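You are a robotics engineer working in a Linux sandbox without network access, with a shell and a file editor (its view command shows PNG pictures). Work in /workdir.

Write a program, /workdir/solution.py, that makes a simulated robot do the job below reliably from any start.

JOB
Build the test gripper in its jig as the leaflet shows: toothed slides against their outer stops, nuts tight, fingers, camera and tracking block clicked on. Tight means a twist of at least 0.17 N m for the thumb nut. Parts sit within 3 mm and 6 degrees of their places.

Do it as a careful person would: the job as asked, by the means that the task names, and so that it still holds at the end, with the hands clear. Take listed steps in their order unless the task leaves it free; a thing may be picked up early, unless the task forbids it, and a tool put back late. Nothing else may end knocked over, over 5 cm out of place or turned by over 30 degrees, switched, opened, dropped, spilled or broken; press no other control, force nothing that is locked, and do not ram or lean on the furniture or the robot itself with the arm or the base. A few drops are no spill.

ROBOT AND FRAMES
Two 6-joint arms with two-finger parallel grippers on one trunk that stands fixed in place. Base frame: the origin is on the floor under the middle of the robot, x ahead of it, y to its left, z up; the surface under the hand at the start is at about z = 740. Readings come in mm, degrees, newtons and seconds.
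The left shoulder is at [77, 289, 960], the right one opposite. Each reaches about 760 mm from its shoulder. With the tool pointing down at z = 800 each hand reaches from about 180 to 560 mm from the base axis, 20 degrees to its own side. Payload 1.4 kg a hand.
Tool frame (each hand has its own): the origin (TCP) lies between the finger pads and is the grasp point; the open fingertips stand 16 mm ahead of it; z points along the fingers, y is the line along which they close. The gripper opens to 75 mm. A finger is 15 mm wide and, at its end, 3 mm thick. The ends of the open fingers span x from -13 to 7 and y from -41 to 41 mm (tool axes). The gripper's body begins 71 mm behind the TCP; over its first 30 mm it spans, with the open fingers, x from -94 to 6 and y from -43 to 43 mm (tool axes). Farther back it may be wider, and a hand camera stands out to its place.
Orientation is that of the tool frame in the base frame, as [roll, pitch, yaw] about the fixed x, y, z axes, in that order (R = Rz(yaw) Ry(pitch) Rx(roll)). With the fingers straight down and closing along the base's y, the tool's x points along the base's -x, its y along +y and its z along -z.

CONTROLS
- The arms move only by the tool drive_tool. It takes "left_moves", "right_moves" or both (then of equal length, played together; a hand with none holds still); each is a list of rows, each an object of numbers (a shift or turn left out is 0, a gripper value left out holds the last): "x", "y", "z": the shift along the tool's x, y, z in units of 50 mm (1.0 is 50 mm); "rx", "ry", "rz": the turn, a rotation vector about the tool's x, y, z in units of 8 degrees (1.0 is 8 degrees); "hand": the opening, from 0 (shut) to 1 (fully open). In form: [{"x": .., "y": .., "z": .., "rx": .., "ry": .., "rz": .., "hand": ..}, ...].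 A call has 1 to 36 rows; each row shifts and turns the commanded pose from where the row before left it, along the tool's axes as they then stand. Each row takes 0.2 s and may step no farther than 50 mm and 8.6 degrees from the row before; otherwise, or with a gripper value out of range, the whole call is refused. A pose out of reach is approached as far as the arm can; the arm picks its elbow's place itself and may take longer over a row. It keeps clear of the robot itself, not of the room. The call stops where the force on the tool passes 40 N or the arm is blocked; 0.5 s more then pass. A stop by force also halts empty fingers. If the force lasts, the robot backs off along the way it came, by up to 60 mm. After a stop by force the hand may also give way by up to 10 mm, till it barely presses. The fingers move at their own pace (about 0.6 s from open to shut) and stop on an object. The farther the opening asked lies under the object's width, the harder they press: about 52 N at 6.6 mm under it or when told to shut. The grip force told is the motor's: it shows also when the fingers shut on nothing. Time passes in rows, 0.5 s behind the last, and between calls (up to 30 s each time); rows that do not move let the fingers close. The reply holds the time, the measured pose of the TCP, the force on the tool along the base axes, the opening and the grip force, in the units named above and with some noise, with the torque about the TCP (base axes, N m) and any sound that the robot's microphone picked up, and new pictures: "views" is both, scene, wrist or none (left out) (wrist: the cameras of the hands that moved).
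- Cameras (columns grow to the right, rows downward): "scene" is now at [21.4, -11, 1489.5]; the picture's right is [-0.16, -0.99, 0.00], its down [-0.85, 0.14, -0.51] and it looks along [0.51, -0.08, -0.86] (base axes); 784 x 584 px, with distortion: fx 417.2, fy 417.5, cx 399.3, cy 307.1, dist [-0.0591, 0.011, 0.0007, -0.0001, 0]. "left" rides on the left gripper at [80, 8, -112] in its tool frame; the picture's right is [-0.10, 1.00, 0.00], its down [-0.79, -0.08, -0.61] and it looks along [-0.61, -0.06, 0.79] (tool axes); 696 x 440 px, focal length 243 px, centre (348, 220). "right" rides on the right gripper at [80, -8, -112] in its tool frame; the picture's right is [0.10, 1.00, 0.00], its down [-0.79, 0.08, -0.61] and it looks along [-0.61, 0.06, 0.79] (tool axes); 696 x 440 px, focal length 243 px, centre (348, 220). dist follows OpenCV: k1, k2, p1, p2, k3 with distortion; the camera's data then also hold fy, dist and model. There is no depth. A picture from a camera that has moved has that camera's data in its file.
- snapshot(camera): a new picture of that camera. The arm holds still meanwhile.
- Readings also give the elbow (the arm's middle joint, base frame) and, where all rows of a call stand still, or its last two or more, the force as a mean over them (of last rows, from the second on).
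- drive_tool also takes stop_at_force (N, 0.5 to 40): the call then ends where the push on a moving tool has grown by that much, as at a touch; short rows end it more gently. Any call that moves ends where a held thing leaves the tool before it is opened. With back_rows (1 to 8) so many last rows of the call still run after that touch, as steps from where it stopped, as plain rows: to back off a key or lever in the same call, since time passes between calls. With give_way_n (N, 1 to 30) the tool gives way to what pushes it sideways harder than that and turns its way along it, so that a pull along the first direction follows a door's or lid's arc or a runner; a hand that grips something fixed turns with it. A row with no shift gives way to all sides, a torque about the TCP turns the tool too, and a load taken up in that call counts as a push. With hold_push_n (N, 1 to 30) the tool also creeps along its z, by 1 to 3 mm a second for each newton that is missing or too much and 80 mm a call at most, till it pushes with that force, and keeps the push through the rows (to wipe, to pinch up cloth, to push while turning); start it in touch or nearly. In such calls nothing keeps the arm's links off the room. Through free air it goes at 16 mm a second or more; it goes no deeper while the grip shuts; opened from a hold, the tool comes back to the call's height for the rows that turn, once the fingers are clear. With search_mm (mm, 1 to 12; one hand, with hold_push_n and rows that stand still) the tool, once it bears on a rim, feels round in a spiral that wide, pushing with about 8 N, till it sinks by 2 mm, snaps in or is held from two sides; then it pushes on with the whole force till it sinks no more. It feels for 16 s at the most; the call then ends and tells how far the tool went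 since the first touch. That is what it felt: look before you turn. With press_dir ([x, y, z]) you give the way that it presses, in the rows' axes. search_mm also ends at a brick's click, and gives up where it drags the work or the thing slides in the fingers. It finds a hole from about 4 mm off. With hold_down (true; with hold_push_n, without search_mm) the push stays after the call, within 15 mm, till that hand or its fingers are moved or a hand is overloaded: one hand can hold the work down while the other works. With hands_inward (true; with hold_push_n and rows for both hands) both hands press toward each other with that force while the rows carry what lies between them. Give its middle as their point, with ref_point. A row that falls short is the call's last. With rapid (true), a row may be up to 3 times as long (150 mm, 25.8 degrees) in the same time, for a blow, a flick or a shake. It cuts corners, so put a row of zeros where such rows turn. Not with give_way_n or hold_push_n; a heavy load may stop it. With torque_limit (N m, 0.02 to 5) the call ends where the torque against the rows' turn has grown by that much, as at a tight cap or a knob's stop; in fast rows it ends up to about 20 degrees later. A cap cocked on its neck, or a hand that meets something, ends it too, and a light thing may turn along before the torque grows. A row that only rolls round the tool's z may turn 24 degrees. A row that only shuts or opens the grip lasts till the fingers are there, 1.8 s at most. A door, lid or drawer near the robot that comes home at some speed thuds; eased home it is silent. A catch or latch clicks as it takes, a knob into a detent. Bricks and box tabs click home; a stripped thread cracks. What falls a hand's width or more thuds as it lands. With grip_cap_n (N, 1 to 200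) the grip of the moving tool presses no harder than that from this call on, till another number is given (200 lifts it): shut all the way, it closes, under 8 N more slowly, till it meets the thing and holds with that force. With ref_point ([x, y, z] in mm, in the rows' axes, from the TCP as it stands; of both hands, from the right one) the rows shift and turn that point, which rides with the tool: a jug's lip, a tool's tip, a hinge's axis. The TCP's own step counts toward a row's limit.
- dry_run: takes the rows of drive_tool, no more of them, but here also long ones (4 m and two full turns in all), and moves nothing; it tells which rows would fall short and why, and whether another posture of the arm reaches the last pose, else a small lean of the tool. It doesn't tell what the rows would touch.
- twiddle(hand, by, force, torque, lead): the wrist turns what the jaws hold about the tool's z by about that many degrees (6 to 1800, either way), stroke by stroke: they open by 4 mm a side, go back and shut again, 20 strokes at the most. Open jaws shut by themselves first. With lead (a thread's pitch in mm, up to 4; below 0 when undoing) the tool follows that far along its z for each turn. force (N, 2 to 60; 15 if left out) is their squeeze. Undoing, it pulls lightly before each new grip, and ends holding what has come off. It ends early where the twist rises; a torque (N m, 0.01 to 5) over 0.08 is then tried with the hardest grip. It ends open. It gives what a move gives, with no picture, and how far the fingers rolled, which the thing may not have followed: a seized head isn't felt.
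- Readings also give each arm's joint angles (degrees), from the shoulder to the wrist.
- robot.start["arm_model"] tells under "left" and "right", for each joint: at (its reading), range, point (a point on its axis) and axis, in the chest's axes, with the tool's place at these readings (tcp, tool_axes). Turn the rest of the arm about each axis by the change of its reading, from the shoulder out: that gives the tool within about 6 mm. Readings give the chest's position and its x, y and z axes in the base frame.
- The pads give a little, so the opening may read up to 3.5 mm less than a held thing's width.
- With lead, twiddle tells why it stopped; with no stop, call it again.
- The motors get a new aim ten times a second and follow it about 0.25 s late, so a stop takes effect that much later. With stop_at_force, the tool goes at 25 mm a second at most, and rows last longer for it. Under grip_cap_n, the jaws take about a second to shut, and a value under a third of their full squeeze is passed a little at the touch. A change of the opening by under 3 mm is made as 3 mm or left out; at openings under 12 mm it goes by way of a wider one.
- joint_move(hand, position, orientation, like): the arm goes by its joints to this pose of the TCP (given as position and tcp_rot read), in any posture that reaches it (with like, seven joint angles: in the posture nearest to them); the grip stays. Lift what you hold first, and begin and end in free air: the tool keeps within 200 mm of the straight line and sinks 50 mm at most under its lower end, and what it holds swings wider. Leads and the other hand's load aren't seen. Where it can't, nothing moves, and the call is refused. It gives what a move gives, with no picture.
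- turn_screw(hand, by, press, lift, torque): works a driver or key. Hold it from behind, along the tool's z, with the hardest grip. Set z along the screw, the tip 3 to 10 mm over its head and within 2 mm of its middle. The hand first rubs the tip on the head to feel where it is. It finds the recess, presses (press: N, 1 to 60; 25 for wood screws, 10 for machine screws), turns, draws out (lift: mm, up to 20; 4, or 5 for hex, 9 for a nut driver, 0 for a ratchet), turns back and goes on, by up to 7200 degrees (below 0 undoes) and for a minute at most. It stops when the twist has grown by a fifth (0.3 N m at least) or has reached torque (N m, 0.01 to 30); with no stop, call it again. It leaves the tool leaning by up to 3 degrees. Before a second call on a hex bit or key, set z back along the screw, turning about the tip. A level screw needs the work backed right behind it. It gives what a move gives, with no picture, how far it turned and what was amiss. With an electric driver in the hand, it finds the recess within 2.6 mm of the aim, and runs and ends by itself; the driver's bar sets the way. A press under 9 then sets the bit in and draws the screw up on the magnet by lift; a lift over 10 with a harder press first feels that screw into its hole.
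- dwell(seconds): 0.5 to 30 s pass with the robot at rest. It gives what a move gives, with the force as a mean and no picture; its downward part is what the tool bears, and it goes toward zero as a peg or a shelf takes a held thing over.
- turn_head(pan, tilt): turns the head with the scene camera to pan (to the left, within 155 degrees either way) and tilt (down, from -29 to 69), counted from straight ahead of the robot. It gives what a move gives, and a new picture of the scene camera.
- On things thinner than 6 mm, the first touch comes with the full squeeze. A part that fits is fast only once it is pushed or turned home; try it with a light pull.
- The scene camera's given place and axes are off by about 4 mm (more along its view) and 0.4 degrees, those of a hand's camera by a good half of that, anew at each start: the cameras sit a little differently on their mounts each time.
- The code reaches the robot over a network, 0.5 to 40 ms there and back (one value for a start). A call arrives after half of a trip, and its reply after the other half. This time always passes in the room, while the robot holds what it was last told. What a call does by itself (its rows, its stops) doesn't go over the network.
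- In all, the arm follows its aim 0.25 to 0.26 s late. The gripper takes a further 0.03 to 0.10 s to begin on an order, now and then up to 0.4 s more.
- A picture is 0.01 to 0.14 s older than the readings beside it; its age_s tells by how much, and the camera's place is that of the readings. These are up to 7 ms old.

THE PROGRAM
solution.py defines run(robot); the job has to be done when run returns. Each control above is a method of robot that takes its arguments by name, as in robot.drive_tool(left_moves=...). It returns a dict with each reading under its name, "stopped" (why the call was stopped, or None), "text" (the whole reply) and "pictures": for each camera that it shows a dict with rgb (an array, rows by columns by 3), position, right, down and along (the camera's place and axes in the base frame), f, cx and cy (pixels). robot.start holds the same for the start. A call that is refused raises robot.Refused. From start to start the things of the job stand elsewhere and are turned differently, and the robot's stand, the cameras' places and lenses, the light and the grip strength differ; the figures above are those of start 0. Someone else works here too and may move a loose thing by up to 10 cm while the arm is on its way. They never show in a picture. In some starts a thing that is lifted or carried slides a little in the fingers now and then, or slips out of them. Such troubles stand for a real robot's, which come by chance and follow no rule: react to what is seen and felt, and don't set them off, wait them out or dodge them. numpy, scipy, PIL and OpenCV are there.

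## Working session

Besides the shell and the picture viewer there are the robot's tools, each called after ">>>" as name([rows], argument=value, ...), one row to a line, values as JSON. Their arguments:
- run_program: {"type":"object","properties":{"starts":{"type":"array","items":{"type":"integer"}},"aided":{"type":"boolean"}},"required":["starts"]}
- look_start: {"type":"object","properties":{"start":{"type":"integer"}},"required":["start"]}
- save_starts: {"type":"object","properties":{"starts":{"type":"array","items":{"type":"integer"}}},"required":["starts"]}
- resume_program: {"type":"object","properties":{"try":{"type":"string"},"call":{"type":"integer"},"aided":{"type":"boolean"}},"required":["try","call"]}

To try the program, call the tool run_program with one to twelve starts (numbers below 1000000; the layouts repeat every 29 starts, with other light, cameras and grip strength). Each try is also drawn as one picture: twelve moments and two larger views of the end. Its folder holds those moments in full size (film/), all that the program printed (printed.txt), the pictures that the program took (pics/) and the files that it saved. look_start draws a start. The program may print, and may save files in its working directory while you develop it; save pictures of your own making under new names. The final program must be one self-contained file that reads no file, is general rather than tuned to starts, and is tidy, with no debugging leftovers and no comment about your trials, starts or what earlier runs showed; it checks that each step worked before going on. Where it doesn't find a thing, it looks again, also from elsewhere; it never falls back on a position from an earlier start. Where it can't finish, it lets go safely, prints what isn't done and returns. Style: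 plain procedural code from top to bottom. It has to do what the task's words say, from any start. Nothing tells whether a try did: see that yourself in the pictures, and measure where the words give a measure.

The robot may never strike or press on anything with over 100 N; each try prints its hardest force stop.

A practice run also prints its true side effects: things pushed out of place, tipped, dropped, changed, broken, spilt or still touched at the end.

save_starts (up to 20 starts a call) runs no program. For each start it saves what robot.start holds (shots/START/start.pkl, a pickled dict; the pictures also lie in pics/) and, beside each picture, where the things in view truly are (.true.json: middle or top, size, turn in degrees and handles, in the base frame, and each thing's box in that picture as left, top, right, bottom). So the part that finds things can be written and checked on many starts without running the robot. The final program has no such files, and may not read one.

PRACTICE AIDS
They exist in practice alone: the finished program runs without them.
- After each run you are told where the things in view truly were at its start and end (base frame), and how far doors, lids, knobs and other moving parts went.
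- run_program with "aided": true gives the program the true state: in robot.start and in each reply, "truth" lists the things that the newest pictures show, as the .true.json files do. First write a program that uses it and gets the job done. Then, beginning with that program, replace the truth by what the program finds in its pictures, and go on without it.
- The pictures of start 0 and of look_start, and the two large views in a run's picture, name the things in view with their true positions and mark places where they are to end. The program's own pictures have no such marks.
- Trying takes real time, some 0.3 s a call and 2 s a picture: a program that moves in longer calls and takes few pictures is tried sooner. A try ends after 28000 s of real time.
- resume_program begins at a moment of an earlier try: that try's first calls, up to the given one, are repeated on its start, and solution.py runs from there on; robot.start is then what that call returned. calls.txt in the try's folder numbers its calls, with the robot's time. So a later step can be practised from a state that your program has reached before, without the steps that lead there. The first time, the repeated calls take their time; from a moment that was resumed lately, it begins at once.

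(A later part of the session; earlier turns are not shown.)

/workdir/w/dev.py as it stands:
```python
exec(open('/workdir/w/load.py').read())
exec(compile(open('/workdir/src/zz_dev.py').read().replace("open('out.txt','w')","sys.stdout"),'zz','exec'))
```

>>> run_program(starts=[29,30,31,32,33,34,35,36,41,54,56,57])

```text
start 29: the program ran to its end; ended at 1535 s after 837 calls; force stops 0; side effects: none; picture: runs/053_start29/film.png
truly, at the start (base frame, mm): servo motor middle [341.0, -209.0, 766.0], turned 135.0 degrees; driver card middle [615.0, -264.0, 762.0], turned -90.0 degrees; guide deck middle [688.0, 214.0, 752.0], turned -138.0 degrees; brass pinion middle [502.0, 133.0, 749.0], turned -148.0 degrees; toothed slide middle [422.0, -191.0, 753.0], turned 32.0 degrees; toothed slide middle [359.0, -365.0, 753.0], turned -116.0 degrees; slotted cover middle [396.0, 163.0, 748.0], turned 18.0 degrees; rubber fingertip middle [346.0, -150.0, 749.0], turned -43.0 degrees; rubber fingertip middle [670.0, -91.0, 749.0], turned -125.0 degrees; thumb nut middle [460.0, -68.0, 748.0], turned -145.0 degrees; gripper finger middle [545.0, -303.0, 748.0], turned -102.0 degrees; thumb nut middle [387.0, -92.0, 748.0], turned 98.0 degrees; gripper finger middle [538.0, -441.0, 748.0], turned 98.0 degrees; wrist camera middle [475.0, -410.0, 752.0], turned 175.0 degrees; tracking block middle [491.0, 211.0, 752.0], turned 39.0 degrees; tennis ball middle [389.0, 310.0, 777.0], turned -92.0 degrees
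truly, at the end (base frame, mm): guide deck middle [544.0, -71.0, 786.0], turned -90.0 degrees; brass pinion middle [545.0, -71.0, 800.0], turned 180.0 degrees; toothed slide middle [553.0, -54.0, 804.0], turned 90.0 degrees; slotted cover middle [544.0, -71.0, 807.0], turned -90.0 degrees; rubber fingertip middle [545.0, -42.0, 853.0], turned 90.0 degrees; rubber fingertip middle [544.0, -100.0, 853.0], turned -91.0 degrees; thumb nut middle [583.0, -71.0, 812.0], turned 118.0 degrees; gripper finger middle [544.0, -107.0, 832.0], turned -91.0 degrees; thumb nut middle [507.0, -71.0, 812.0], turned -9.0 degrees; gripper finger middle [545.0, -35.0, 832.0], turned 90.0 degrees; wrist camera middle [545.0, -141.0, 789.0], turned -91.0 degrees; tracking block middle [545.0, -1.0, 786.0], turned -90.0 degrees; tennis ball middle [389.0, 310.0, 777.0], turned -92.0 degrees; small grey dish middle [389.0, 310.0, 750.0], turned -92.0 degrees

start 30: the program ran to its end; ended at 1860 s after 1042 calls; force stops 0; side effects: none; picture: runs/053_start30/film.png
truly, at the start (base frame, mm): servo motor middle [469.0, 337.0, 766.0], turned 31.0 degrees; driver card middle [565.0, -164.0, 762.0], turned -90.0 degrees; guide deck middle [630.0, 304.0, 752.0], turned -179.0 degrees; brass pinion middle [438.0, 280.0, 749.0], turned -162.0 degrees; toothed slide middle [308.0, -115.0, 753.0], turned 87.0 degrees; toothed slide middle [389.0, -154.0, 753.0], turned -72.0 degrees; slotted cover middle [636.0, 80.0, 748.0], turned 60.0 degrees; rubber fingertip middle [327.0, -257.0, 749.0], turned 153.0 degrees; rubber fingertip middle [435.0, -248.0, 749.0], turned 61.0 degrees; thumb nut middle [325.0, 151.0, 748.0], turned 24.0 degrees; gripper finger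 middle [655.0, -189.0, 748.0], turned -105.0 degrees; thumb nut middle [297.0, -32.0, 748.0], turned 36.0 degrees; gripper finger middle [603.0, -277.0, 751.0], turned 89.0 degrees; wrist camera middle [495.0, -158.0, 752.0], turned 62.0 degrees; tracking block middle [439.0, 457.0, 752.0], turned -127.0 degrees; tennis ball middle [547.0, 480.0, 777.0], turned -121.0 degrees
truly, at the end (base frame, mm): guide deck middle [494.0, 29.0, 786.0], turned 90.0 degrees; brass pinion middle [495.0, 29.0, 800.0], turned -90.0 degrees; slotted cover middle [494.0, 29.0, 807.0], turned 90.0 degrees; rubber fingertip middle [495.0, 0.0, 853.0], turned -91.0 degrees; rubber fingertip middle [495.0, 58.0, 853.0], turned 91.0 degrees; thumb nut middle [533.0, 29.0, 812.0], turned 46.0 degrees; gripper finger middle [495.0, -7.0, 832.0], turned -91.0 degrees; thumb nut middle [457.0, 29.0, 812.0], turned -26.0 degrees; gripper finger middle [495.0, 65.0, 832.0], turned 91.0 degrees; wrist camera middle [495.0, -41.0, 789.0], turned -90.0 degrees; tracking block middle [495.0, 99.0, 786.0], turned -90.0 degrees; tennis ball middle [547.0, 480.0, 777.0], turned -121.0 degrees; small grey dish middle [547.0, 480.0, 750.0], turned -121.0 degrees

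start 31: the program ran to its end; ended at 1684 s after 903 calls; force stops 0; side effects: none; picture: runs/053_start31/film.png
truly, at the start (base frame, mm): servo motor middle [365.0, 228.0, 766.0], turned 83.0 degrees; driver card middle [615.0, -264.0, 762.0], turned -90.0 degrees; guide deck middle [408.0, 48.0, 752.0], turned 68.0 degrees; brass pinion middle [417.0, 338.0, 749.0], turned 13.0 degrees; toothed slide middle [496.0, -272.0, 753.0], turned 32.0 degrees; toothed slide middle [527.0, -416.0, 753.0], turned 123.0 degrees; slotted cover middle [619.0, 89.0, 748.0], turned 177.0 degrees; rubber fingertip middle [415.0, -243.0, 749.0], turned -100.0 degrees; rubber fingertip middle [424.0, -130.0, 749.0], turned -11.0 degrees; thumb nut middle [461.0, -173.0, 748.0], turned -161.0 degrees; gripper finger middle [599.0, -358.0, 753.0], turned 131.0 degrees; thumb nut middle [344.0, -147.0, 748.0], turned 63.0 degrees; gripper finger middle [639.0, -411.0, 751.0], turned -86.0 degrees; wrist camera middle [453.0, -332.0, 752.0], turned 14.0 degrees; tracking block middle [364.0, 171.0, 752.0], turned 165.0 degrees; tennis ball middle [535.0, 351.0, 777.0], turned -71.0 degrees
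truly, at the end (base frame, mm): guide deck middle [544.0, -70.0, 786.0], turned 90.0 degrees; brass pinion middle [545.0, -70.0, 800.0], turned 91.0 degrees; toothed slide middle [553.0, -52.0, 804.0], turned 90.0 degrees; slotted cover middle [544.0, -70.0, 807.0], turned 90.0 degrees; rubber fingertip middle [544.0, -99.0, 853.0], turned -90.0 degrees; rubber fingertip middle [545.0, -40.0, 853.0], turned -89.0 degrees; thumb nut middle [583.0, -70.0, 812.0], turned 162.0 degrees; gripper finger middle [545.0, -33.0, 832.0], turned 91.0 degrees; thumb nut middle [507.0, -70.0, 812.0], turned -156.0 degrees; gripper finger middle [544.0, -106.0, 832.0], turned -90.0 degrees; wrist camera middle [545.0, -140.0, 789.0], turned -91.0 degrees; tracking block middle [545.0, 0.0, 786.0], turned -90.0 degrees; tennis ball middle [535.0, 351.0, 777.0], turned -71.0 degrees; small grey dish middle [535.0, 351.0, 750.0], turned -71.0 degrees

start 32: the program ran to its end; ended at 1578 s after 849 calls; force stops 0; side effects: none; picture: runs/053_start32/film.png
truly, at the start (base frame, mm): servo motor middle [418.0, 111.0, 766.0], turned -140.0 degrees; driver card middle [565.0, -214.0, 762.0], turned -90.0 degrees; guide deck middle [627.0, 260.0, 752.0], turned -88.0 degrees; brass pinion middle [381.0, 397.0, 749.0], turned 154.0 degrees; toothed slide middle [344.0, -213.0, 753.0], turned -127.0 degrees; toothed slide middle [475.0, -385.0, 753.0], turned 127.0 degrees; slotted cover middle [657.0, 12.0, 748.0], turned -166.0 degrees; rubber fingertip middle [303.0, -356.0, 749.0], turned 104.0 degrees; rubber fingertip middle [504.0, -180.0, 749.0], turned 42.0 degrees; thumb nut middle [357.0, -26.0, 748.0], turned 100.0 degrees; gripper finger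 middle [630.0, -277.0, 748.0], turned -140.0 degrees; thumb nut middle [404.0, -127.0, 748.0], turned 81.0 degrees; gripper finger middle [631.0, -385.0, 748.0], turned -155.0 degrees; wrist camera middle [412.0, -317.0, 752.0], turned -179.0 degrees; tracking block middle [396.0, 51.0, 752.0], turned -112.0 degrees; gripper housing middle [495.0, -20.0, 779.0], turned -90.0 degrees
truly, at the end (base frame, mm): guide deck middle [494.0, -20.0, 786.0], turned -90.0 degrees; brass pinion middle [495.0, -20.0, 800.0], turned 178.0 degrees; toothed slide middle [503.0, -3.0, 804.0], turned 90.0 degrees; slotted cover middle [494.0, -20.0, 807.0], turned -90.0 degrees; rubber fingertip middle [494.0, -48.0, 853.0], turned 90.0 degrees; rubber fingertip middle [495.0, 9.0, 853.0], turned 90.0 degrees; thumb nut middle [457.0, -20.0, 812.0], turned 88.0 degrees; gripper finger middle [495.0, 16.0, 832.0], turned 90.0 degrees; thumb nut middle [533.0, -20.0, 812.0], turned 66.0 degrees; gripper finger middle [494.0, -55.0, 832.0], turned -90.0 degrees; wrist camera middle [494.0, -90.0, 789.0], turned -91.0 degrees; tracking block middle [495.0, 50.0, 786.0], turned -91.0 degrees; tennis ball middle [491.0, 393.0, 777.0], turned -86.0 degrees; small grey dish middle [491.0, 393.0, 750.0], turned -86.0 degrees

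start 33: the program ran to its end; ended at 1530 s after 831 calls; force stops 0; side effects: none; picture: runs/053_start33/film.png
truly, at the start (base frame, mm): servo motor middle [398.0, 325.0, 766.0], turned 130.0 degrees; driver card middle [565.0, -214.0, 762.0], turned -90.0 degrees; guide deck middle [390.0, 194.0, 752.0], turned 175.0 degrees; brass pinion middle [398.0, 17.0, 749.0], turned -144.0 degrees; toothed slide middle [317.0, -224.0, 753.0], turned -52.0 degrees; toothed slide middle [363.0, -319.0, 753.0], turned -130.0 degrees; slotted cover middle [585.0, 319.0, 748.0], turned -101.0 degrees; rubber fingertip middle [356.0, -60.0, 749.0], turned -71.0 degrees; rubber fingertip middle [487.0, -145.0, 749.0], turned 166.0 degrees; thumb nut middle [402.0, 84.0, 748.0], turned -171.0 degrees; gripper finger middle [650.0, -240.0, 748.0], turned -37.0 degrees; thumb nut middle [386.0, -109.0, 748.0], turned 133.0 degrees; gripper finger middle [645.0, -349.0, 748.0], turned -144.0 degrees; wrist camera middle [457.0, -285.0, 752.0], turned 100.0 degrees; tracking block middle [490.0, 186.0, 752.0], turned -5.0 degrees; tennis ball middle [441.0, 434.0, 777.0], turned -67.0 degrees
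truly, at the end (base frame, mm): guide deck middle [495.0, -20.0, 786.0], turned 90.0 degrees; brass pinion middle [495.0, -20.0, 800.0], turned 178.0 degrees; toothed slide middle [503.0, -3.0, 804.0], turned 90.0 degrees; slotted cover middle [495.0, -20.0, 807.0], turned -91.0 degrees; rubber fingertip middle [495.0, 8.0, 853.0], turned -90.0 degrees; rubber fingertip middle [494.0, -49.0, 853.0], turned 89.0 degrees; thumb nut middle [457.0, -20.0, 812.0], turned 124.0 degrees; gripper finger middle [495.0, 16.0, 832.0], turned 90.0 degrees; thumb nut middle [533.0, -20.0, 812.0], turned 117.0 degrees; gripper finger middle [494.0, -56.0, 832.0], turned -91.0 degrees; wrist camera middle [494.0, -90.0, 789.0], turned -90.0 degrees; tracking block middle [496.0, 50.0, 786.0], turned -92.0 degrees; tennis ball middle [441.0, 434.0, 777.0], turned -67.0 degrees; small grey dish middle [441.0, 434.0, 750.0], turned -67.0 degrees

start 34: the program ran to its end; ended at 1780 s after 963 calls; force stops 0; side effects: none; picture: runs/053_start34/film.png
truly, at the start (base frame, mm): servo motor middle [357.0, 282.0, 766.0], turned 46.0 degrees; driver card middle [615.0, -164.0, 762.0], turned -90.0 degrees; guide deck middle [397.0, 137.0, 752.0], turned -97.0 degrees; brass pinion middle [529.0, 306.0, 749.0], turned 125.0 degrees; toothed slide middle [465.0, -190.0, 753.0], turned -30.0 degrees; toothed slide middle [458.0, -353.0, 753.0], turned -41.0 degrees; slotted cover middle [698.0, 6.0, 748.0], turned 87.0 degrees; rubber fingertip middle [681.0, -160.0, 749.0], turned 62.0 degrees; rubber fingertip middle [441.0, -127.0, 749.0], turned 42.0 degrees; thumb nut middle [327.0, 43.0, 748.0], turned 162.0 degrees; gripper finger middle [600.0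, -241.0, 753.0], turned 3.0 degrees; thumb nut middle [434.0, -5.0, 748.0], turned -15.0 degrees; gripper finger middle [660.0, -387.0, 748.0], turned 82.0 degrees; wrist camera middle [396.0, -272.0, 752.0], turned -157.0 degrees; tracking block middle [484.0, 163.0, 752.0], turned -60.0 degrees; gripper housing middle [545.0, 30.0, 779.0], turned -90.0 degrees
truly, at the end (base frame, mm): guide deck middle [545.0, 29.0, 786.0], turned -90.0 degrees; brass pinion middle [545.0, 29.0, 800.0], turned 89.0 degrees; toothed slide middle [553.0, 46.0, 804.0], turned 90.0 degrees; slotted cover middle [545.0, 30.0, 807.0], turned 90.0 degrees; rubber fingertip middle [545.0, 0.0, 853.0], turned 89.0 degrees; rubber fingertip middle [545.0, 58.0, 853.0], turned 90.0 degrees; thumb nut middle [507.0, 29.0, 812.0], turned 128.0 degrees; gripper finger middle [545.0, -7.0, 832.0], turned -91.0 degrees; thumb nut middle [583.0, 29.0, 812.0], turned -40.0 degrees; gripper finger middle [545.0, 65.0, 832.0], turned 90.0 degrees; wrist camera middle [545.0, -41.0, 789.0], turned -90.0 degrees; tracking block middle [545.0, 99.0, 786.0], turned -90.0 degrees; tennis ball middle [485.0, 417.0, 777.0], turned -83.0 degrees; small grey dish middle [485.0, 417.0, 750.0], turned -83.0 degrees

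start 35: the program ran to its end; ended at 1395 s after 712 calls; force stops 0; side effects: none; picture: runs/053_start35/film.png
truly, at the start (base frame, mm): servo motor middle [397.0, 122.0, 766.0], turned 85.0 degrees; driver card middle [565.0, -114.0, 762.0], turned -90.0 degrees; guide deck middle [413.0, 247.0, 752.0], turned -102.0 degrees; brass pinion middle [306.0, 351.0, 749.0], turned -136.0 degrees; toothed slide middle [397.0, -82.0, 753.0], turned -166.0 degrees; toothed slide middle [338.0, -234.0, 753.0], turned -70.0 degrees; slotted cover middle [621.0, 284.0, 748.0], turned -112.0 degrees; rubber fingertip middle [405.0, -8.0, 749.0], turned 139.0 degrees; rubber fingertip middle [678.0, -4.0, 749.0], turned 52.0 degrees; thumb nut middle [325.0, 71.0, 748.0], turned -33.0 degrees; gripper finger middle [612.0, -47.0, 748.0], turned 29.0 degrees; thumb nut middle [360.0, 4.0, 748.0], turned -65.0 degrees; gripper finger middle [497.0, -307.0, 748.0], turned -31.0 degrees; wrist camera middle [315.0, -162.0, 752.0], turned 61.0 degrees; tracking block middle [589.0, 94.0, 752.0], turned -157.0 degrees; tennis ball middle [416.0, 400.0, 777.0], turned -63.0 degrees
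truly, at the end (base frame, mm): guide deck middle [495.0, 80.0, 786.0], turned -90.0 degrees; toothed slide middle [503.0, 96.0, 804.0], turned 90.0 degrees; toothed slide middle [487.0, 63.0, 804.0], turned -90.0 degrees; slotted cover middle [495.0, 80.0, 807.0], turned -90.0 degrees; rubber fingertip middle [405.0, -8.0, 749.0], turned 139.0 degrees; rubber fingertip middle [678.0, -4.0, 749.0], turned 52.0 degrees; thumb nut middle [457.0, 80.0, 812.0], turned -138.0 degrees; gripper finger middle [612.0, -47.0, 748.0], turned 29.0 degrees; thumb nut middle [533.0, 80.0, 812.0], turned 153.0 degrees; gripper finger middle [497.0, -307.0, 748.0], turned -31.0 degrees; wrist camera middle [315.0, -162.0, 752.0], turned 61.0 degrees; tracking block middle [495.0, 150.0, 786.0], turned -91.0 degrees; tennis ball middle [416.0, 400.0, 777.0], turned -63.0 degrees; small grey dish middle [416.0, 400.0, 750.0], turned -63.0 degrees

start 36: the program ran to its end; ended at 1671 s after 873 calls; force stops 0; side effects: none; picture: runs/053_start36/film.png
truly, at the start (base frame, mm): servo motor middle [410.0, 266.0, 766.0], turned 144.0 degrees; driver card middle [565.0, -114.0, 762.0], turned -90.0 degrees; guide deck middle [614.0, 108.0, 752.0], turned -178.0 degrees; brass pinion middle [301.0, 342.0, 749.0], turned -109.0 degrees; toothed slide middle [316.0, -185.0, 753.0], turned 109.0 degrees; toothed slide middle [480.0, -221.0, 753.0], turned 143.0 degrees; slotted cover middle [566.0, 319.0, 748.0], turned 152.0 degrees; rubber fingertip middle [564.0, -302.0, 749.0], turned -49.0 degrees; rubber fingertip middle [398.0, 120.0, 749.0], turned -105.0 degrees; thumb nut middle [351.0, 216.0, 748.0], turned 121.0 degrees; gripper finger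 middle [584.0, -193.0, 753.0], turned -138.0 degrees; thumb nut middle [309.0, 21.0, 748.0], turned 144.0 degrees; gripper finger middle [443.0, -293.0, 748.0], turned -127.0 degrees; wrist camera middle [384.0, -175.0, 752.0], turned -144.0 degrees; tracking block middle [471.0, 278.0, 752.0], turned -2.0 degrees; tennis ball middle [452.0, 521.0, 777.0], turned -75.0 degrees
truly, at the end (base frame, mm): guide deck middle [494.0, 80.0, 786.0], turned 89.0 degrees; brass pinion middle [495.0, 79.0, 800.0], turned -2.0 degrees; toothed slide middle [503.0, 96.0, 804.0], turned 89.0 degrees; slotted cover middle [495.0, 80.0, 807.0], turned 89.0 degrees; rubber fingertip middle [494.0, 51.0, 853.0], turned -91.0 degrees; rubber fingertip middle [495.0, 108.0, 853.0], turned -91.0 degrees; thumb nut middle [457.0, 80.0, 812.0], turned 15.0 degrees; gripper finger middle [494.0, 44.0, 832.0], turned -91.0 degrees; thumb nut middle [533.0, 79.0, 812.0], turned -10.0 degrees; gripper finger middle [495.0, 115.0, 832.0], turned 89.0 degrees; wrist camera middle [494.0, 10.0, 789.0], turned -91.0 degrees; tracking block middle [495.0, 150.0, 786.0], turned -91.0 degrees; tennis ball middle [452.0, 521.0, 777.0], turned -75.0 degrees; small grey dish middle [452.0, 521.0, 750.0], turned -75.0 degrees

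start 41: the program ran to its end; ended at 1916 s after 1039 calls; force stops 1, the hardest at 40 N; side effects: none; picture: runs/053_start41/film.png
truly, at the start (base frame, mm): servo motor middle [309.0, -211.0, 766.0], turned -84.0 degrees; driver card middle [565.0, -264.0, 762.0], turned -90.0 degrees; guide deck middle [327.0, 140.0, 752.0], turned -42.0 degrees; brass pinion middle [380.0, 12.0, 749.0], turned -124.0 degrees; toothed slide middle [427.0, -258.0, 753.0], turned 83.0 degrees; toothed slide middle [330.0, -351.0, 753.0], turned 130.0 degrees; slotted cover middle [573.0, 183.0, 748.0], turned 135.0 degrees; rubber fingertip middle [581.0, -27.0, 749.0], turned 67.0 degrees; rubber fingertip middle [668.0, -250.0, 749.0], turned -102.0 degrees; thumb nut middle [309.0, -4.0, 748.0], turned -151.0 degrees; gripper finger middle [480.0, -286.0, 748.0], turned 156.0 degrees; thumb nut middle [401.0, -143.0, 748.0], turned -46.0 degrees; gripper finger middle [447.0, -441.0, 748.0], turned -115.0 degrees; wrist camera middle [346.0, -288.0, 752.0], turned -99.0 degrees; tracking block middle [460.0, 61.0, 752.0], turned -146.0 degrees; tennis ball middle [562.0, 336.0, 777.0], turned -114.0 degrees
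truly, at the end (base frame, mm): guide deck middle [494.0, -70.0, 786.0], turned -90.0 degrees; brass pinion middle [495.0, -70.0, 800.0], turned -94.0 degrees; toothed slide middle [502.0, -54.0, 804.0], turned 90.0 degrees; toothed slide middle [486.0, -86.0, 804.0], turned -90.0 degrees; slotted cover middle [494.0, -70.0, 807.0], turned 90.0 degrees; rubber fingertip middle [494.0, -99.0, 853.0], turned 90.0 degrees; rubber fingertip middle [495.0, -41.0, 853.0], turned -91.0 degrees; thumb nut middle [457.0, -70.0, 812.0], turned -159.0 degrees; gripper finger middle [494.0, -35.0, 832.0], turned 89.0 degrees; thumb nut middle [533.0, -70.0, 812.0], turned -67.0 degrees; gripper finger middle [494.0, -105.0, 832.0], turned -90.0 degrees; wrist camera middle [495.0, -140.0, 789.0], turned -90.0 degrees; tracking block middle [495.0, 0.0, 786.0], turned -90.0 degrees; tennis ball middle [562.0, 336.0, 777.0], turned -114.0 degrees

start 54: the program ran to its end; ended at 2796 s after 1588 calls; force stops 0; side effects: none; picture: runs/053_start54/film.png
truly, at the start (base frame, mm): servo motor middle [544.0, 228.0, 766.0], turned -154.0 degrees; driver card middle [665.0, -264.0, 762.0], turned -90.0 degrees; guide deck middle [445.0, 82.0, 752.0], turned -29.0 degrees; brass pinion middle [473.0, 239.0, 749.0], turned 48.0 degrees; toothed slide middle [546.0, -246.0, 753.0], turned 22.0 degrees; toothed slide middle [487.0, -446.0, 753.0], turned -35.0 degrees; slotted cover middle [714.0, 235.0, 748.0], turned 96.0 degrees; rubber fingertip middle [475.0, -216.0, 749.0], turned 73.0 degrees; rubber fingertip middle [595.0, -378.0, 749.0], turned -162.0 degrees; thumb nut middle [485.0, -164.0, 748.0], turned -85.0 degrees; gripper finger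 middle [732.0, -208.0, 748.0], turned 112.0 degrees; thumb nut middle [412.0, -109.0, 748.0], turned 54.0 degrees; gripper finger middle [562.0, -452.0, 748.0], turned 32.0 degrees; wrist camera middle [584.0, -305.0, 752.0], turned -136.0 degrees; tracking block middle [721.0, -85.0, 752.0], turned -126.0 degrees; tennis ball middle [490.0, 371.0, 777.0], turned -109.0 degrees
truly, at the end (base frame, mm): guide deck middle [595.0, -70.0, 786.0], turned -90.0 degrees; toothed slide middle [603.0, -53.0, 804.0], turned 90.0 degrees; toothed slide middle [586.0, -86.0, 804.0], turned -90.0 degrees; slotted cover middle [595.0, -70.0, 807.0], turned 90.0 degrees; rubber fingertip middle [475.0, -216.0, 749.0], turned 73.0 degrees; rubber fingertip middle [595.0, -378.0, 749.0], turned -162.0 degrees; thumb nut middle [633.0, -70.0, 812.0], turned -76.0 degrees; gripper finger middle [732.0, -208.0, 748.0], turned 112.0 degrees; thumb nut middle [557.0, -70.0, 812.0], turned 87.0 degrees; gripper finger middle [562.0, -452.0, 748.0], turned 32.0 degrees; wrist camera middle [415.0, 2.0, 752.0], turned -107.0 degrees; tracking block middle [595.0, 0.0, 786.0], turned -90.0 degrees; tennis ball middle [490.0, 371.0, 777.0], turned -109.0 degrees; small grey dish middle [490.0, 371.0, 750.0], turned -109.0 degrees

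start 56: the program ran to its end; ended at 1562 s after 806 calls; force stops 0; side effects: none; picture: runs/053_start56/film.png
truly, at the start (base frame, mm): servo motor middle [621.0, 109.0, 766.0], turned -130.0 degrees; driver card middle [515.0, -64.0, 762.0], turned -90.0 degrees; guide deck middle [281.0, 403.0, 752.0], turned 53.0 degrees; brass pinion middle [517.0, 267.0, 749.0], turned -161.0 degrees; toothed slide middle [264.0, 7.0, 753.0], turned 37.0 degrees; toothed slide middle [304.0, -116.0, 753.0], turned -21.0 degrees; slotted cover middle [475.0, 378.0, 748.0], turned 75.0 degrees; rubber fingertip middle [454.0, 283.0, 749.0], turned 131.0 degrees; rubber fingertip middle [369.0, 31.0, 749.0], turned -140.0 degrees; thumb nut middle [338.0, 85.0, 748.0], turned 113.0 degrees; gripper finger middle [417.0, -104.0, 748.0], turned 165.0 degrees; thumb nut middle [354.0, -15.0, 748.0], turned -85.0 degrees; gripper finger middle [547.0, -276.0, 748.0], turned -139.0 degrees; wrist camera middle [392.0, -243.0, 752.0], turned 56.0 degrees; tracking block middle [381.0, 285.0, 752.0], turned 113.0 degrees; gripper housing middle [445.0, 130.0, 779.0], turned -90.0 degrees
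truly, at the end (base frame, mm): guide deck middle [444.0, 129.0, 786.0], turned 90.0 degrees; brass pinion middle [445.0, 129.0, 800.0], turned -180.0 degrees; toothed slide middle [436.0, 112.0, 804.0], turned -90.0 degrees; slotted cover middle [445.0, 129.0, 807.0], turned -90.0 degrees; rubber fingertip middle [444.0, 100.0, 853.0], turned 90.0 degrees; rubber fingertip middle [445.0, 158.0, 853.0], turned -90.0 degrees; thumb nut middle [407.0, 129.0, 812.0], turned 21.0 degrees; gripper finger middle [445.0, 165.0, 832.0], turned 90.0 degrees; thumb nut middle [483.0, 129.0, 812.0], turned 1.0 degrees; gripper finger middle [444.0, 93.0, 832.0], turned -90.0 degrees; wrist camera middle [445.0, 59.0, 789.0], turned -90.0 degrees; tracking block middle [445.0, 199.0, 786.0], turned -90.0 degrees; tennis ball middle [523.0, 558.0, 777.0], turned -63.0 degrees; small grey dish middle [523.0, 558.0, 750.0], turned -63.0 degrees

start 57: the program ran to its end; ended at 1756 s after 948 calls; force stops 0; side effects: none; picture: runs/053_start57/film.png
truly, at the start (base frame, mm): servo motor middle [438.0, 299.0, 766.0], turned -167.0 degrees; driver card middle [565.0, -214.0, 762.0], turned -90.0 degrees; guide deck middle [456.0, 192.0, 752.0], turned -170.0 degrees; brass pinion middle [334.0, 55.0, 749.0], turned -19.0 degrees; toothed slide middle [486.0, -203.0, 753.0], turned 94.0 degrees; toothed slide middle [387.0, -197.0, 753.0], turned -157.0 degrees; slotted cover middle [635.0, 221.0, 748.0], turned 58.0 degrees; rubber fingertip middle [382.0, -127.0, 749.0], turned 65.0 degrees; rubber fingertip middle [606.0, 19.0, 749.0], turned 99.0 degrees; thumb nut middle [404.0, -18.0, 748.0], turned 17.0 degrees; gripper finger middle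 [643.0, -144.0, 748.0], turned 1.0 degrees; thumb nut middle [321.0, -174.0, 748.0], turned 119.0 degrees; gripper finger middle [543.0, -346.0, 753.0], turned -67.0 degrees; wrist camera middle [397.0, -341.0, 752.0], turned 72.0 degrees; tracking block middle [672.0, 13.0, 752.0], turned 15.0 degrees; gripper housing middle [495.0, -20.0, 779.0], turned -90.0 degrees
truly, at the end (base frame, mm): guide deck middle [494.0, -20.0, 786.0], turned 90.0 degrees; brass pinion middle [495.0, -20.0, 800.0], turned -91.0 degrees; toothed slide middle [503.0, -3.0, 804.0], turned 90.0 degrees; toothed slide middle [486.0, -37.0, 804.0], turned -90.0 degrees; slotted cover middle [494.0, -20.0, 807.0], turned 90.0 degrees; rubber fingertip middle [495.0, 8.0, 853.0], turned 90.0 degrees; rubber fingertip middle [494.0, -49.0, 853.0], turned 90.0 degrees; thumb nut middle [457.0, -20.0, 812.0], turned -27.0 degrees; gripper finger middle [494.0, -56.0, 832.0], turned -90.0 degrees; thumb nut middle [533.0, -20.0, 812.0], turned -52.0 degrees; gripper finger middle [494.0, 16.0, 832.0], turned 90.0 degrees; wrist camera middle [495.0, -90.0, 789.0], turned 90.0 degrees; tracking block middle [495.0, 50.0, 786.0], turned -91.0 degrees; tennis ball middle [438.0, 432.0, 777.0], turned -77.0 degrees; small grey dish middle [438.0, 432.0, 750.0], turned -77.0 degrees
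```

```bash
cd /workdir && ./tr 053 170
```

```text
== 053_start29
s4 [163 t315] the jaws did not get round the slide.
s15 [821 t1505]   slide True [-0.39 -0.44  0.14 -0.02 -0.25 -0.32]
s15 [824 t1514]   slide True [-2.   -0.4   0.66  0.38 -0.2  -0.33]
s15 [836 t1530]   slide True [ 0.41 -0.42  0.66  0.38 -0.2  -0.33]
s15 [836 t1530] The gripper is built.
== 053_start30
s9 [757 t1370] the tracking block does not go in.
s15 [1022 t1810]   slide True [-0.38  0.28  0.32 -0.38 -0.01  0.41]
s15 [1025 t1819]   slide True [-1.23 -0.14  0.52 -0.   -0.06 -0.09]
s15 [1041 t1855]   slide True [ 0.84 -0.15  0.52  0.   -0.06 -0.1 ]
s15 [1041 t1855] The gripper is built.
== 053_start31
s15 [881 t1630]   slide True [-1.04 -0.12  0.12 -0.08  0.25 -0.01]
s15 [899 t1671]   slide True [ 0.03 -0.11  0.12 -0.09  0.25 -0.01]
s15 [902 t1680]   slide True [-0.19 -0.48  0.59  0.69 -0.23 -0.01]
s15 [902 t1680] The gripper is built.
== 053_start32
s15 [845 t1564]   slide True [-0.33  0.32  0.46 -0.81 -0.02  0.17]
s15 [848 t1573]   slide True [-0.82 -0.49  0.75  0.85  0.07  0.01]
s15 [848 t1573] The gripper is built.
== 053_start33
s15 [827 t1517]   slide True [-0.51  0.35  0.35 -0.26 -0.05  0.11]
s15 [830 t1526]   slide True [-0.52 -0.58  0.83  0.73 -0.14 -0.14]
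s15 [830 t1526] The gripper is built.
== 053_start34
s15 [943 t1728]   slide True [-0.4  -0.24  0.43 -0.13 -0.14  0.16]
s15 [946 t1737]   slide True [-1.31 -0.    0.62 -0.18  0.05 -0.2 ]
s15 [962 t1775]   slide True [-0.23 -0.    0.62 -0.18  0.06 -0.2 ]
s15 [962 t1775] The gripper is built.
== 053_start35
s4 [164 t319] the slide is not where it was.
s10 [681 t1342] the wrist camera was not found.
s10 [686 t1350] the wrist camera was not found.
s10 [691 t1358] the wrist camera was not found.
s10 [696 t1366] the wrist camera was not found.
s10 [701 t1374] the wrist camera was not found.
s10 [706 t1382] the wrist camera was not found.
s10 [711 t1390] the wrist camera was not found.
s10 [711 t1390] Stopped, as too many tries have failed. Not done: wrist camera, left finger, right finger, left fingertip, right fingertip, the last check of the slides.
== 053_start36
s10 [642 t1226] the camera is not where it was.
s10 [652 t1251] the camera is not where it was.
s10 [662 t1277] the camera is not where it was.
s10 [672 t1303] the camera is not where it was.
s11 [714 t1390] the jaws did not close on the finger as planned.
s15 [869 t1657]   slide True [-0.92  0.02  0.14 -0.09 -0.01 -0.24]
s15 [872 t1666]   slide True [-0.64 -0.43  0.61  0.46  0.05 -0.11]
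s15 [872 t1666] The gripper is built.
== 053_start41
s10 [761 t1485] the camera is not where it was.
s10 [768 t1497] the camera is not where it was.
s12 [869 t1661] the finger is not where it was.
s15 [1035 t1902]   slide True [-0.7  -0.45  0.56  0.17  0.01  0.17]
s15 [1038 t1912]   slide True [-0.79 -0.63  0.7   0.19 -0.12 -0.07]
s15 [1038 t1912] The gripper is built.
== 053_start54
s10 [970 t1779] the wrist camera could not be brought into a fit hold.
s10 [1070 t1937] the wrist camera could not be brought into a fit hold.
s10 [1169 t2094] the wrist camera could not be brought into a fit hold.
s10 [1279 t2275] the wrist camera could not be brought into a fit hold.
s10 [1380 t2461] the wrist camera could not be brought into a fit hold.
s10 [1483 t2624] the wrist camera could not be brought into a fit hold.
s10 [1587 t2791] the wrist camera could not be brought into a fit hold.
s10 [1587 t2791] Stopped, as too many tries have failed. Not done: wrist camera, left finger, right finger, left fingertip, right fingertip, the last check of the slides.
== 053_start56
s10 [588 t1171] the wrist camera was not found.
s10 [596 t1188] the wrist camera was not found.
s10 [604 t1205] the wrist camera was not found.
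s15 [784 t1504]   slide True [-0.56  0.15  0.41 -0.18  0.28  0.  ]
s15 [787 t1513]   slide True [-1.06 -0.2   0.29  0.18 -0.16  0.03]
s15 [805 t1556]   slide True [ 0.12 -0.22  0.3   0.16 -0.17  0.05]
s15 [805 t1556] The gripper is built.
== 053_start57
s10 [734 t1395] the right arm was stopped: stopped in row 14 (right hand): the held thing left the tool
s15 [944 t1742]   slide True [-0.63  0.29  0.49 -0.47  0.05 -0.17]
s15 [947 t1751]   slide True [ 0.43 -0.17  0.52  0.02 -0.25 -0.19]
s15 [947 t1751] The gripper is built.
```

```bash
cd /workdir && grep -an "recognise.*\(31[0-9]\|32[0-9]\|30[0-9]\)\. -1[5-7]\|came" runs/053_start35/out.txt | cut -c1-170 | head -30; echo; grep -an "recognise.*\(38[0-9]\|39[0-9]\|40[0-9]\)\. -2[3-5]\|GONE.*came" runs/053_start56/out.txt | cut -c1-170 | head -30; echo;  awk '/CHECKPOINT s10/{f=1} f' runs/053_start54/out.txt | grep -a "plan\|set down\|recognise" | head -24 | cut -c1-220
```

```text
38:[52 t139 r211]   recognise [ 318. -160.  750.] 572 [1] -> None 3.9
40:[54 t143 r217]   recognise [ 319. -162.  750.] 647 [1] -> None 3.5
44:[58 t153 r232]   recognise [ 315. -160.  750.] 600 [1] -> ('block', array([ 0., -1.,  0.])) 5.3
228:[227 t421 r406]   recognise [ 318. -161.  750.] 619 [1] -> None 3.7
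230:[229 t426 r413]   recognise [ 314. -159.  750.] 609 [1] -> ('block', array([-0., -1.,  0.])) 4.5
441:[681 t1342 r1186] PRINT Trouble: the wrist camera was not found.
446:[686 t1350 r1197] PRINT Trouble: the wrist camera was not found.
451:[691 t1358 r1208] PRINT Trouble: the wrist camera was not found.
456:[696 t1366 r1217] PRINT Trouble: the wrist camera was not found.
461:[701 t1374 r1225] PRINT Trouble: the wrist camera was not found.
466:[706 t1382 r1237] PRINT Trouble: the wrist camera was not found.
471:[711 t1390 r1247] PRINT Trouble: the wrist camera was not found.
472:[711 t1390 r1247] PRINT Stopped, as too many tries have failed. Not done: wrist camera, left finger, right finger, left fingertip, right fingertip, the last check of 

37:[52 t137 r202]   recognise [ 397. -245.  750.] 694 [1] -> None 10.7
39:[54 t144 r215]   recognise [ 394. -243.  750.] 634 [1] -> None 8.8
405:[588 t1171 r1049]   recognise [ 395. -248.  750.] 727 [1] -> None 2.0
412:[596 t1188 r1061]   recognise [ 397. -244.  750.] 679 [1] -> None 2.2
419:[604 t1205 r1073]   recognise [ 393. -242.  750.] 638 [1] -> None 1.7
426:[612 t1222 r1086]   recognise [ 395. -248.  750.] 741 [1] -> ('camera', array([0., 1., 0.])) 2.7

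[870 t1613 r1351] wrist camera plan right SLANT cost 6.3 w 24 42 None grip [ 0.   0.  12.5] tcp [ 0.    7.46 20.72] lean 39 q [ -7.  62.  65.  39.  56. -64.]
[887 t1642 r1368] wrist camera plan left SLANT cost 1.1 w 24 42 None grip [ 0.   0.  12.5] tcp [-0.    7.84 10.31] lean 5 q [ 45.  54.  75.  41.  88. -45.]
[904 t1676 r1384] wrist camera plan left SLANT cost 1.1 w 24 42 None grip [ 0.   0.  12.5] tcp [-0.    7.84 10.31] lean 6 q [ 45.  53.  77.  39.  88. -45.]
[920 t1701 r1399] wrist camera plan left SLANT cost 1.1 w 24 42 None grip [ 0.   0.  12.5] tcp [-0.    7.84 10.31] lean 6 q [ 46.  53.  76.  39.  88. -46.]
[936 t1726 r1413] wrist camera plan left SLANT cost 1.3 w 24 42 None grip [ 0.   0.  12.5] tcp [-0.  8. 11.] lean 1 q [ 46.  57.  70.  46.  91. -43.]
[953 t1752 r1427] wrist camera plan left SLANT cost 1.3 w 24 42 None grip [ 0.   0.  12.5] tcp [ 0.  8. 11.] lean 1 q [ 47.  57.  70.  45.  91. -44.]
[973 t1786 r1443] wrist camera plan left SLANT cost 1.3 w 24 42 None grip [ 0.   0.  12.5] tcp [-0.  8. 11.] lean 1 q [ 47.  57.  70.  45.  91. -44.]
[988 t1812 r1459] wrist camera plan left SLANT cost 1.3 w 24 42 None grip [ 0.   0.  12.5] tcp [ 0.  8. 11.] lean 1 q [ 47.  57.  70.  45.  91. -44.]
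[1004 t1837 r1474] wrist camera plan left SLANT cost 1.3 w 24 42 None grip [ 0.   0.  12.5] tcp [ 0.  8. 11.] lean 1 q [ 47.  57.  71.  45.  91. -44.]
[1021 t1864 r1489] wrist camera plan left SLANT cost 1.3 w 24 42 None grip [ 0.   0.  12.5] tcp [ 0.  8. 11.] lean 1 q [ 47.  57.  71.  45.  91. -44.]
[1038 t1890 r1504] wrist camera plan left SLANT cost 1.3 w 24 42 None grip [ 0.   0.  12.5] tcp [-0.  8. 11.] lean 1 q [ 47.  57.  71.  45.  91. -44.]
[1053 t1912 r1517] wrist camera plan left SLANT cost 1.3 w 24 42 None grip [ 0.   0.  12.5] tcp [ 0.  8. 11.] lean 1 q [ 47.  57.  71.  45.  91. -44.]
[1073 t1945 r1533] wrist camera plan left SLANT cost 1.3 w 24 42 None grip [ 0.   0.  12.5] tcp [-0.  8. 11.] lean 1 q [ 47.  57.  70.  45.  91. -44.]
[1090 t1975 r1548] wrist camera plan left SLANT cost 3.1 w 24 42 None grip [ 0.   0.  12.5] tcp [ 0.   10.83 10.05] lean 6 q [ 45.  53.  77.  39.  88. -45.]
[1108 t2004 r1562] wrist camera plan left SLANT cost 3.1 w 24 42 None grip [ 0.   0.  12.5] tcp [-0.   10.83 10.05] lean 6 q [ 45.  52.  78.  39.  87. -46.]
[1125 t2030 r1575] wrist camera plan left SLANT cost 3.1 w 24 42 None grip [ 0.   0.  12.5] tcp [-0.   10.83 10.05] lean 6 q [ 45.  53.  77.  39.  88. -45.]
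[1140 t2052 r1589] wrist camera plan left SLANT cost 1.3 w 24 42 None grip [ 0.   0.  12.5] tcp [ 0.  8. 11.] lean 1 q [ 47.  57.  71.  45.  92. -44.]
[1154 t2072 r1600] wrist camera plan left SLANT cost 3.1 w 24 42 None grip [ 0.   0.  12.5] tcp [ 0.   10.83 10.05] lean 6 q [ 45.  52.  78.  38.  88. -45.]
[1171 t2099 r1614] wrist camera plan left SLANT cost 1.3 w 24 42 None grip [ 0.   0.  12.5] tcp [ 0.  8. 11.] lean 1 q [ 47.  57.  71.  45.  91. -44.]
[1190 t2133 r1628] wrist camera plan left SLANT cost 1.3 w 24 42 None grip [ 0.   0.  12.5] tcp [ 0.  8. 11.] lean 1 q [ 47.  57.  71.  45.  91. -44.]
[1210 t2168 r1644] wrist camera plan left SLANT cost 3.1 w 24 42 None grip [ 0.   0.  12.5] tcp [ 0.   10.83 10.05] lean 6 q [ 45.  53.  77.  39.  88. -45.]
[1227 t2194 r1657] wrist camera plan left SLANT cost 3.1 w 24 42 None grip [ 0.   0.  12.5] tcp [ 0.   10.83 10.05] lean 6 q [ 46.  53.  77.  39.  88. -45.]
[1246 t2224 r1672] wrist camera plan left SLANT cost 1.3 w 24 42 None grip [ 0.   0.  12.5] tcp [-0.  8. 11.] lean 1 q [ 47.  57.  70.  45.  91. -44.]
[1263 t2250 r1685] wrist camera plan left SLANT cost 1.3 w 24 42 None grip [ 0.   0.  12.5] tcp [-0.  8. 11.] lean 1 q [ 47.  57.  70.  46.  91. -44.]
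```

```bash
cd /workdir && H= python3 w/rec.py 53_35 0 316 -160 52 54 58 229 2>&1 | cut -c1-150; cp w/a.png w/b.png;  H= python3 w/rec.py 53_56 0 395 -245 52 54 596 604 2>&1 | cut -c1-150; python3 -c "
import cv2,numpy as np
a=cv2.imread('/workdir/w/a.png');b=cv2.imread('/workdir/w/b.png');cv2.imwrite('/workdir/w/a.png',cv2.resize(np.vstack([b,a]),None,fx=0.7,fy=0.7,interpolation=cv2.INTER_AREA))"
```

```text
52 block [-0.  1.  0.] met 0.49 merit 0.49 ov 0.90 te 0.04 len 153 -> 1.33
52 block [1. 0. 0.] met 0.49 merit 0.49 ov 0.90 te 0.04 len 153 -> 1.33
52 block [-1. -0.  0.] met 0.49 merit 0.49 ov 0.90 te 0.04 len 153 -> 1.33
52 block [ 0. -1.  0.] met 0.49 merit 0.49 ov 0.90 te 0.04 len 153 -> 1.33
52 block [ 1. -0.  0.] met 0.43 merit 0.43 ov 0.87 te 0.07 len 140 -> 1.20
[60 t0 r3]   recognise [ 318. -158.  750.] 531 [1] -> None 1.4
54 block [1. 0. 0.] met 0.38 merit 0.38 ov 0.86 te 0.00 len 164 -> 1.24
54 block [-1. -0.  0.] met 0.38 merit 0.37 ov 0.86 te 0.00 len 164 -> 1.23
54 block [ 0. -1.  0.] met 0.38 merit 0.38 ov 0.86 te 0.00 len 164 -> 1.23
54 block [-0.  1.  0.] met 0.38 merit 0.38 ov 0.86 te 0.00 len 164 -> 1.23
54 block [ 0.  1. -0.] met 0.35 merit 0.34 ov 0.86 te 0.00 len 196 -> 1.21
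[60 t0 r6]   recognise [ 319. -162.  750.] 646 [1] -> None 1.5
58 block [-1.  0.  0.] met 0.54 merit 0.54 ov 0.86 te 0.06 len 153 -> 1.31
58 block [0. 1. 0.] met 0.54 merit 0.54 ov 0.85 te 0.06 len 153 -> 1.30
58 block [-0. -1.  0.] met 0.54 merit 0.54 ov 0.85 te 0.06 len 153 -> 1.30
58 block [ 0.  1. -0.] met 0.58 merit 0.57 ov 0.82 te 0.08 len 140 -> 1.27
58 block [-0. -1. -0.] met 0.58 merit 0.57 ov 0.82 te 0.08 len 140 -> 1.27
[60 t0 r9]   recognise [ 315. -160.  750.] 604 [1] -> ('block', array([-1., -0.,  0.])) 1.4
229 block [1. 0. 0.] met 0.58 merit 0.58 ov 0.81 te 0.09 len 140 -> 1.27
229 block [ 0. -1.  0.] met 0.58 merit 0.58 ov 0.81 te 0.09 len 140 -> 1.27
229 block [-0.  1.  0.] met 0.58 merit 0.58 ov 0.81 te 0.09 len 140 -> 1.27
229 block [-1.  0. -0.] met 0.58 merit 0.57 ov 0.81 te 0.08 len 140 -> 1.26
229 block [ 1. -0. -0.] met 0.58 merit 0.57 ov 0.81 te 0.08 len 140 -> 1.26
[60 t0 r12]   recognise [ 314. -159.  750.] 614 [1] -> ('block', array([ 1., -0.,  0.])) 1.4
52 block [-0.  1. -0.] met 0.32 merit 0.31 ov 0.87 te 0.00 len 164 -> 1.18
52 block [ 0. -1. -0.] met 0.32 merit 0.31 ov 0.87 te 0.00 len 164 -> 1.18
52 block [ 1.  0. -0.] met 0.32 merit 0.31 ov 0.87 te 0.00 len 164 -> 1.18
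52 block [-1. -0. -0.] met 0.31 merit 0.31 ov 0.87 te 0.00 len 164 -> 1.18
52 block [-0. -1. -0.] met 0.32 merit 0.31 ov 0.85 te 0.00 len 164 -> 1.16
[56 t0 r3]   recognise [ 397. -245.  750.] 684 [1] -> None 1.5
54 block [0. 1. 0.] met 0.43 merit 0.42 ov 0.87 te 0.06 len 140 -> 1.20
54 block [-0. -1.  0.] met 0.43 merit 0.42 ov 0.87 te 0.06 len 140 -> 1.20
54 block [-0.  1. -0.] met 0.40 merit 0.39 ov 0.86 te 0.06 len 140 -> 1.16
54 block [ 0. -1. -0.] met 0.40 merit 0.39 ov 0.86 te 0.06 len 140 -> 1.16
54 block [ 0.  1. -0.] met 0.37 merit 0.37 ov 0.91 te 0.09 len 153 -> 1.14
[56 t0 r6]   recognise [ 394. -243.  750.] 637 [1] -> None 1.4
596 camera [0. 1. 0.] met 0.45 merit 0.43 ov 0.73 te 0.04 len 197 -> 1.11
596 block [ 0.  1. -0.] met 0.33 merit 0.31 ov 0.70 te 0.03 len 196 -> 0.97
596 block [-0. -1. -0.] met 0.33 merit 0.30 ov 0.70 te 0.03 len 196 -> 0.97
596 block [ 1. -0. -0.] met 0.33 merit 0.30 ov 0.70 te 0.03 len 196 -> 0.95
596 block [-1.  0. -0.] met 0.33 merit 0.30 ov 0.69 te 0.03 len 196 -> 0.95
[56 t0 r9]   recognise [ 397. -244.  750.] 679 [1] -> None 1.6
604 block [ 0. -1. -0.] met 0.47 merit 0.47 ov 0.87 te 0.06 len 140 -> 1.25
604 block [-0.  1. -0.] met 0.47 merit 0.47 ov 0.87 te 0.06 len 140 -> 1.25
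604 block [0. 1. 0.] met 0.44 merit 0.43 ov 0.86 te 0.06 len 140 -> 1.21
604 block [-0. -1.  0.] met 0.44 merit 0.43 ov 0.86 te 0.06 len 140 -> 1.21
604 block [ 1. -0.  0.] met 0.44 merit 0.43 ov 0.86 te 0.06 len 140 -> 1.21
[56 t0 r12]   recognise [ 393. -242.  750.] 649 [1] -> None 1.4
```

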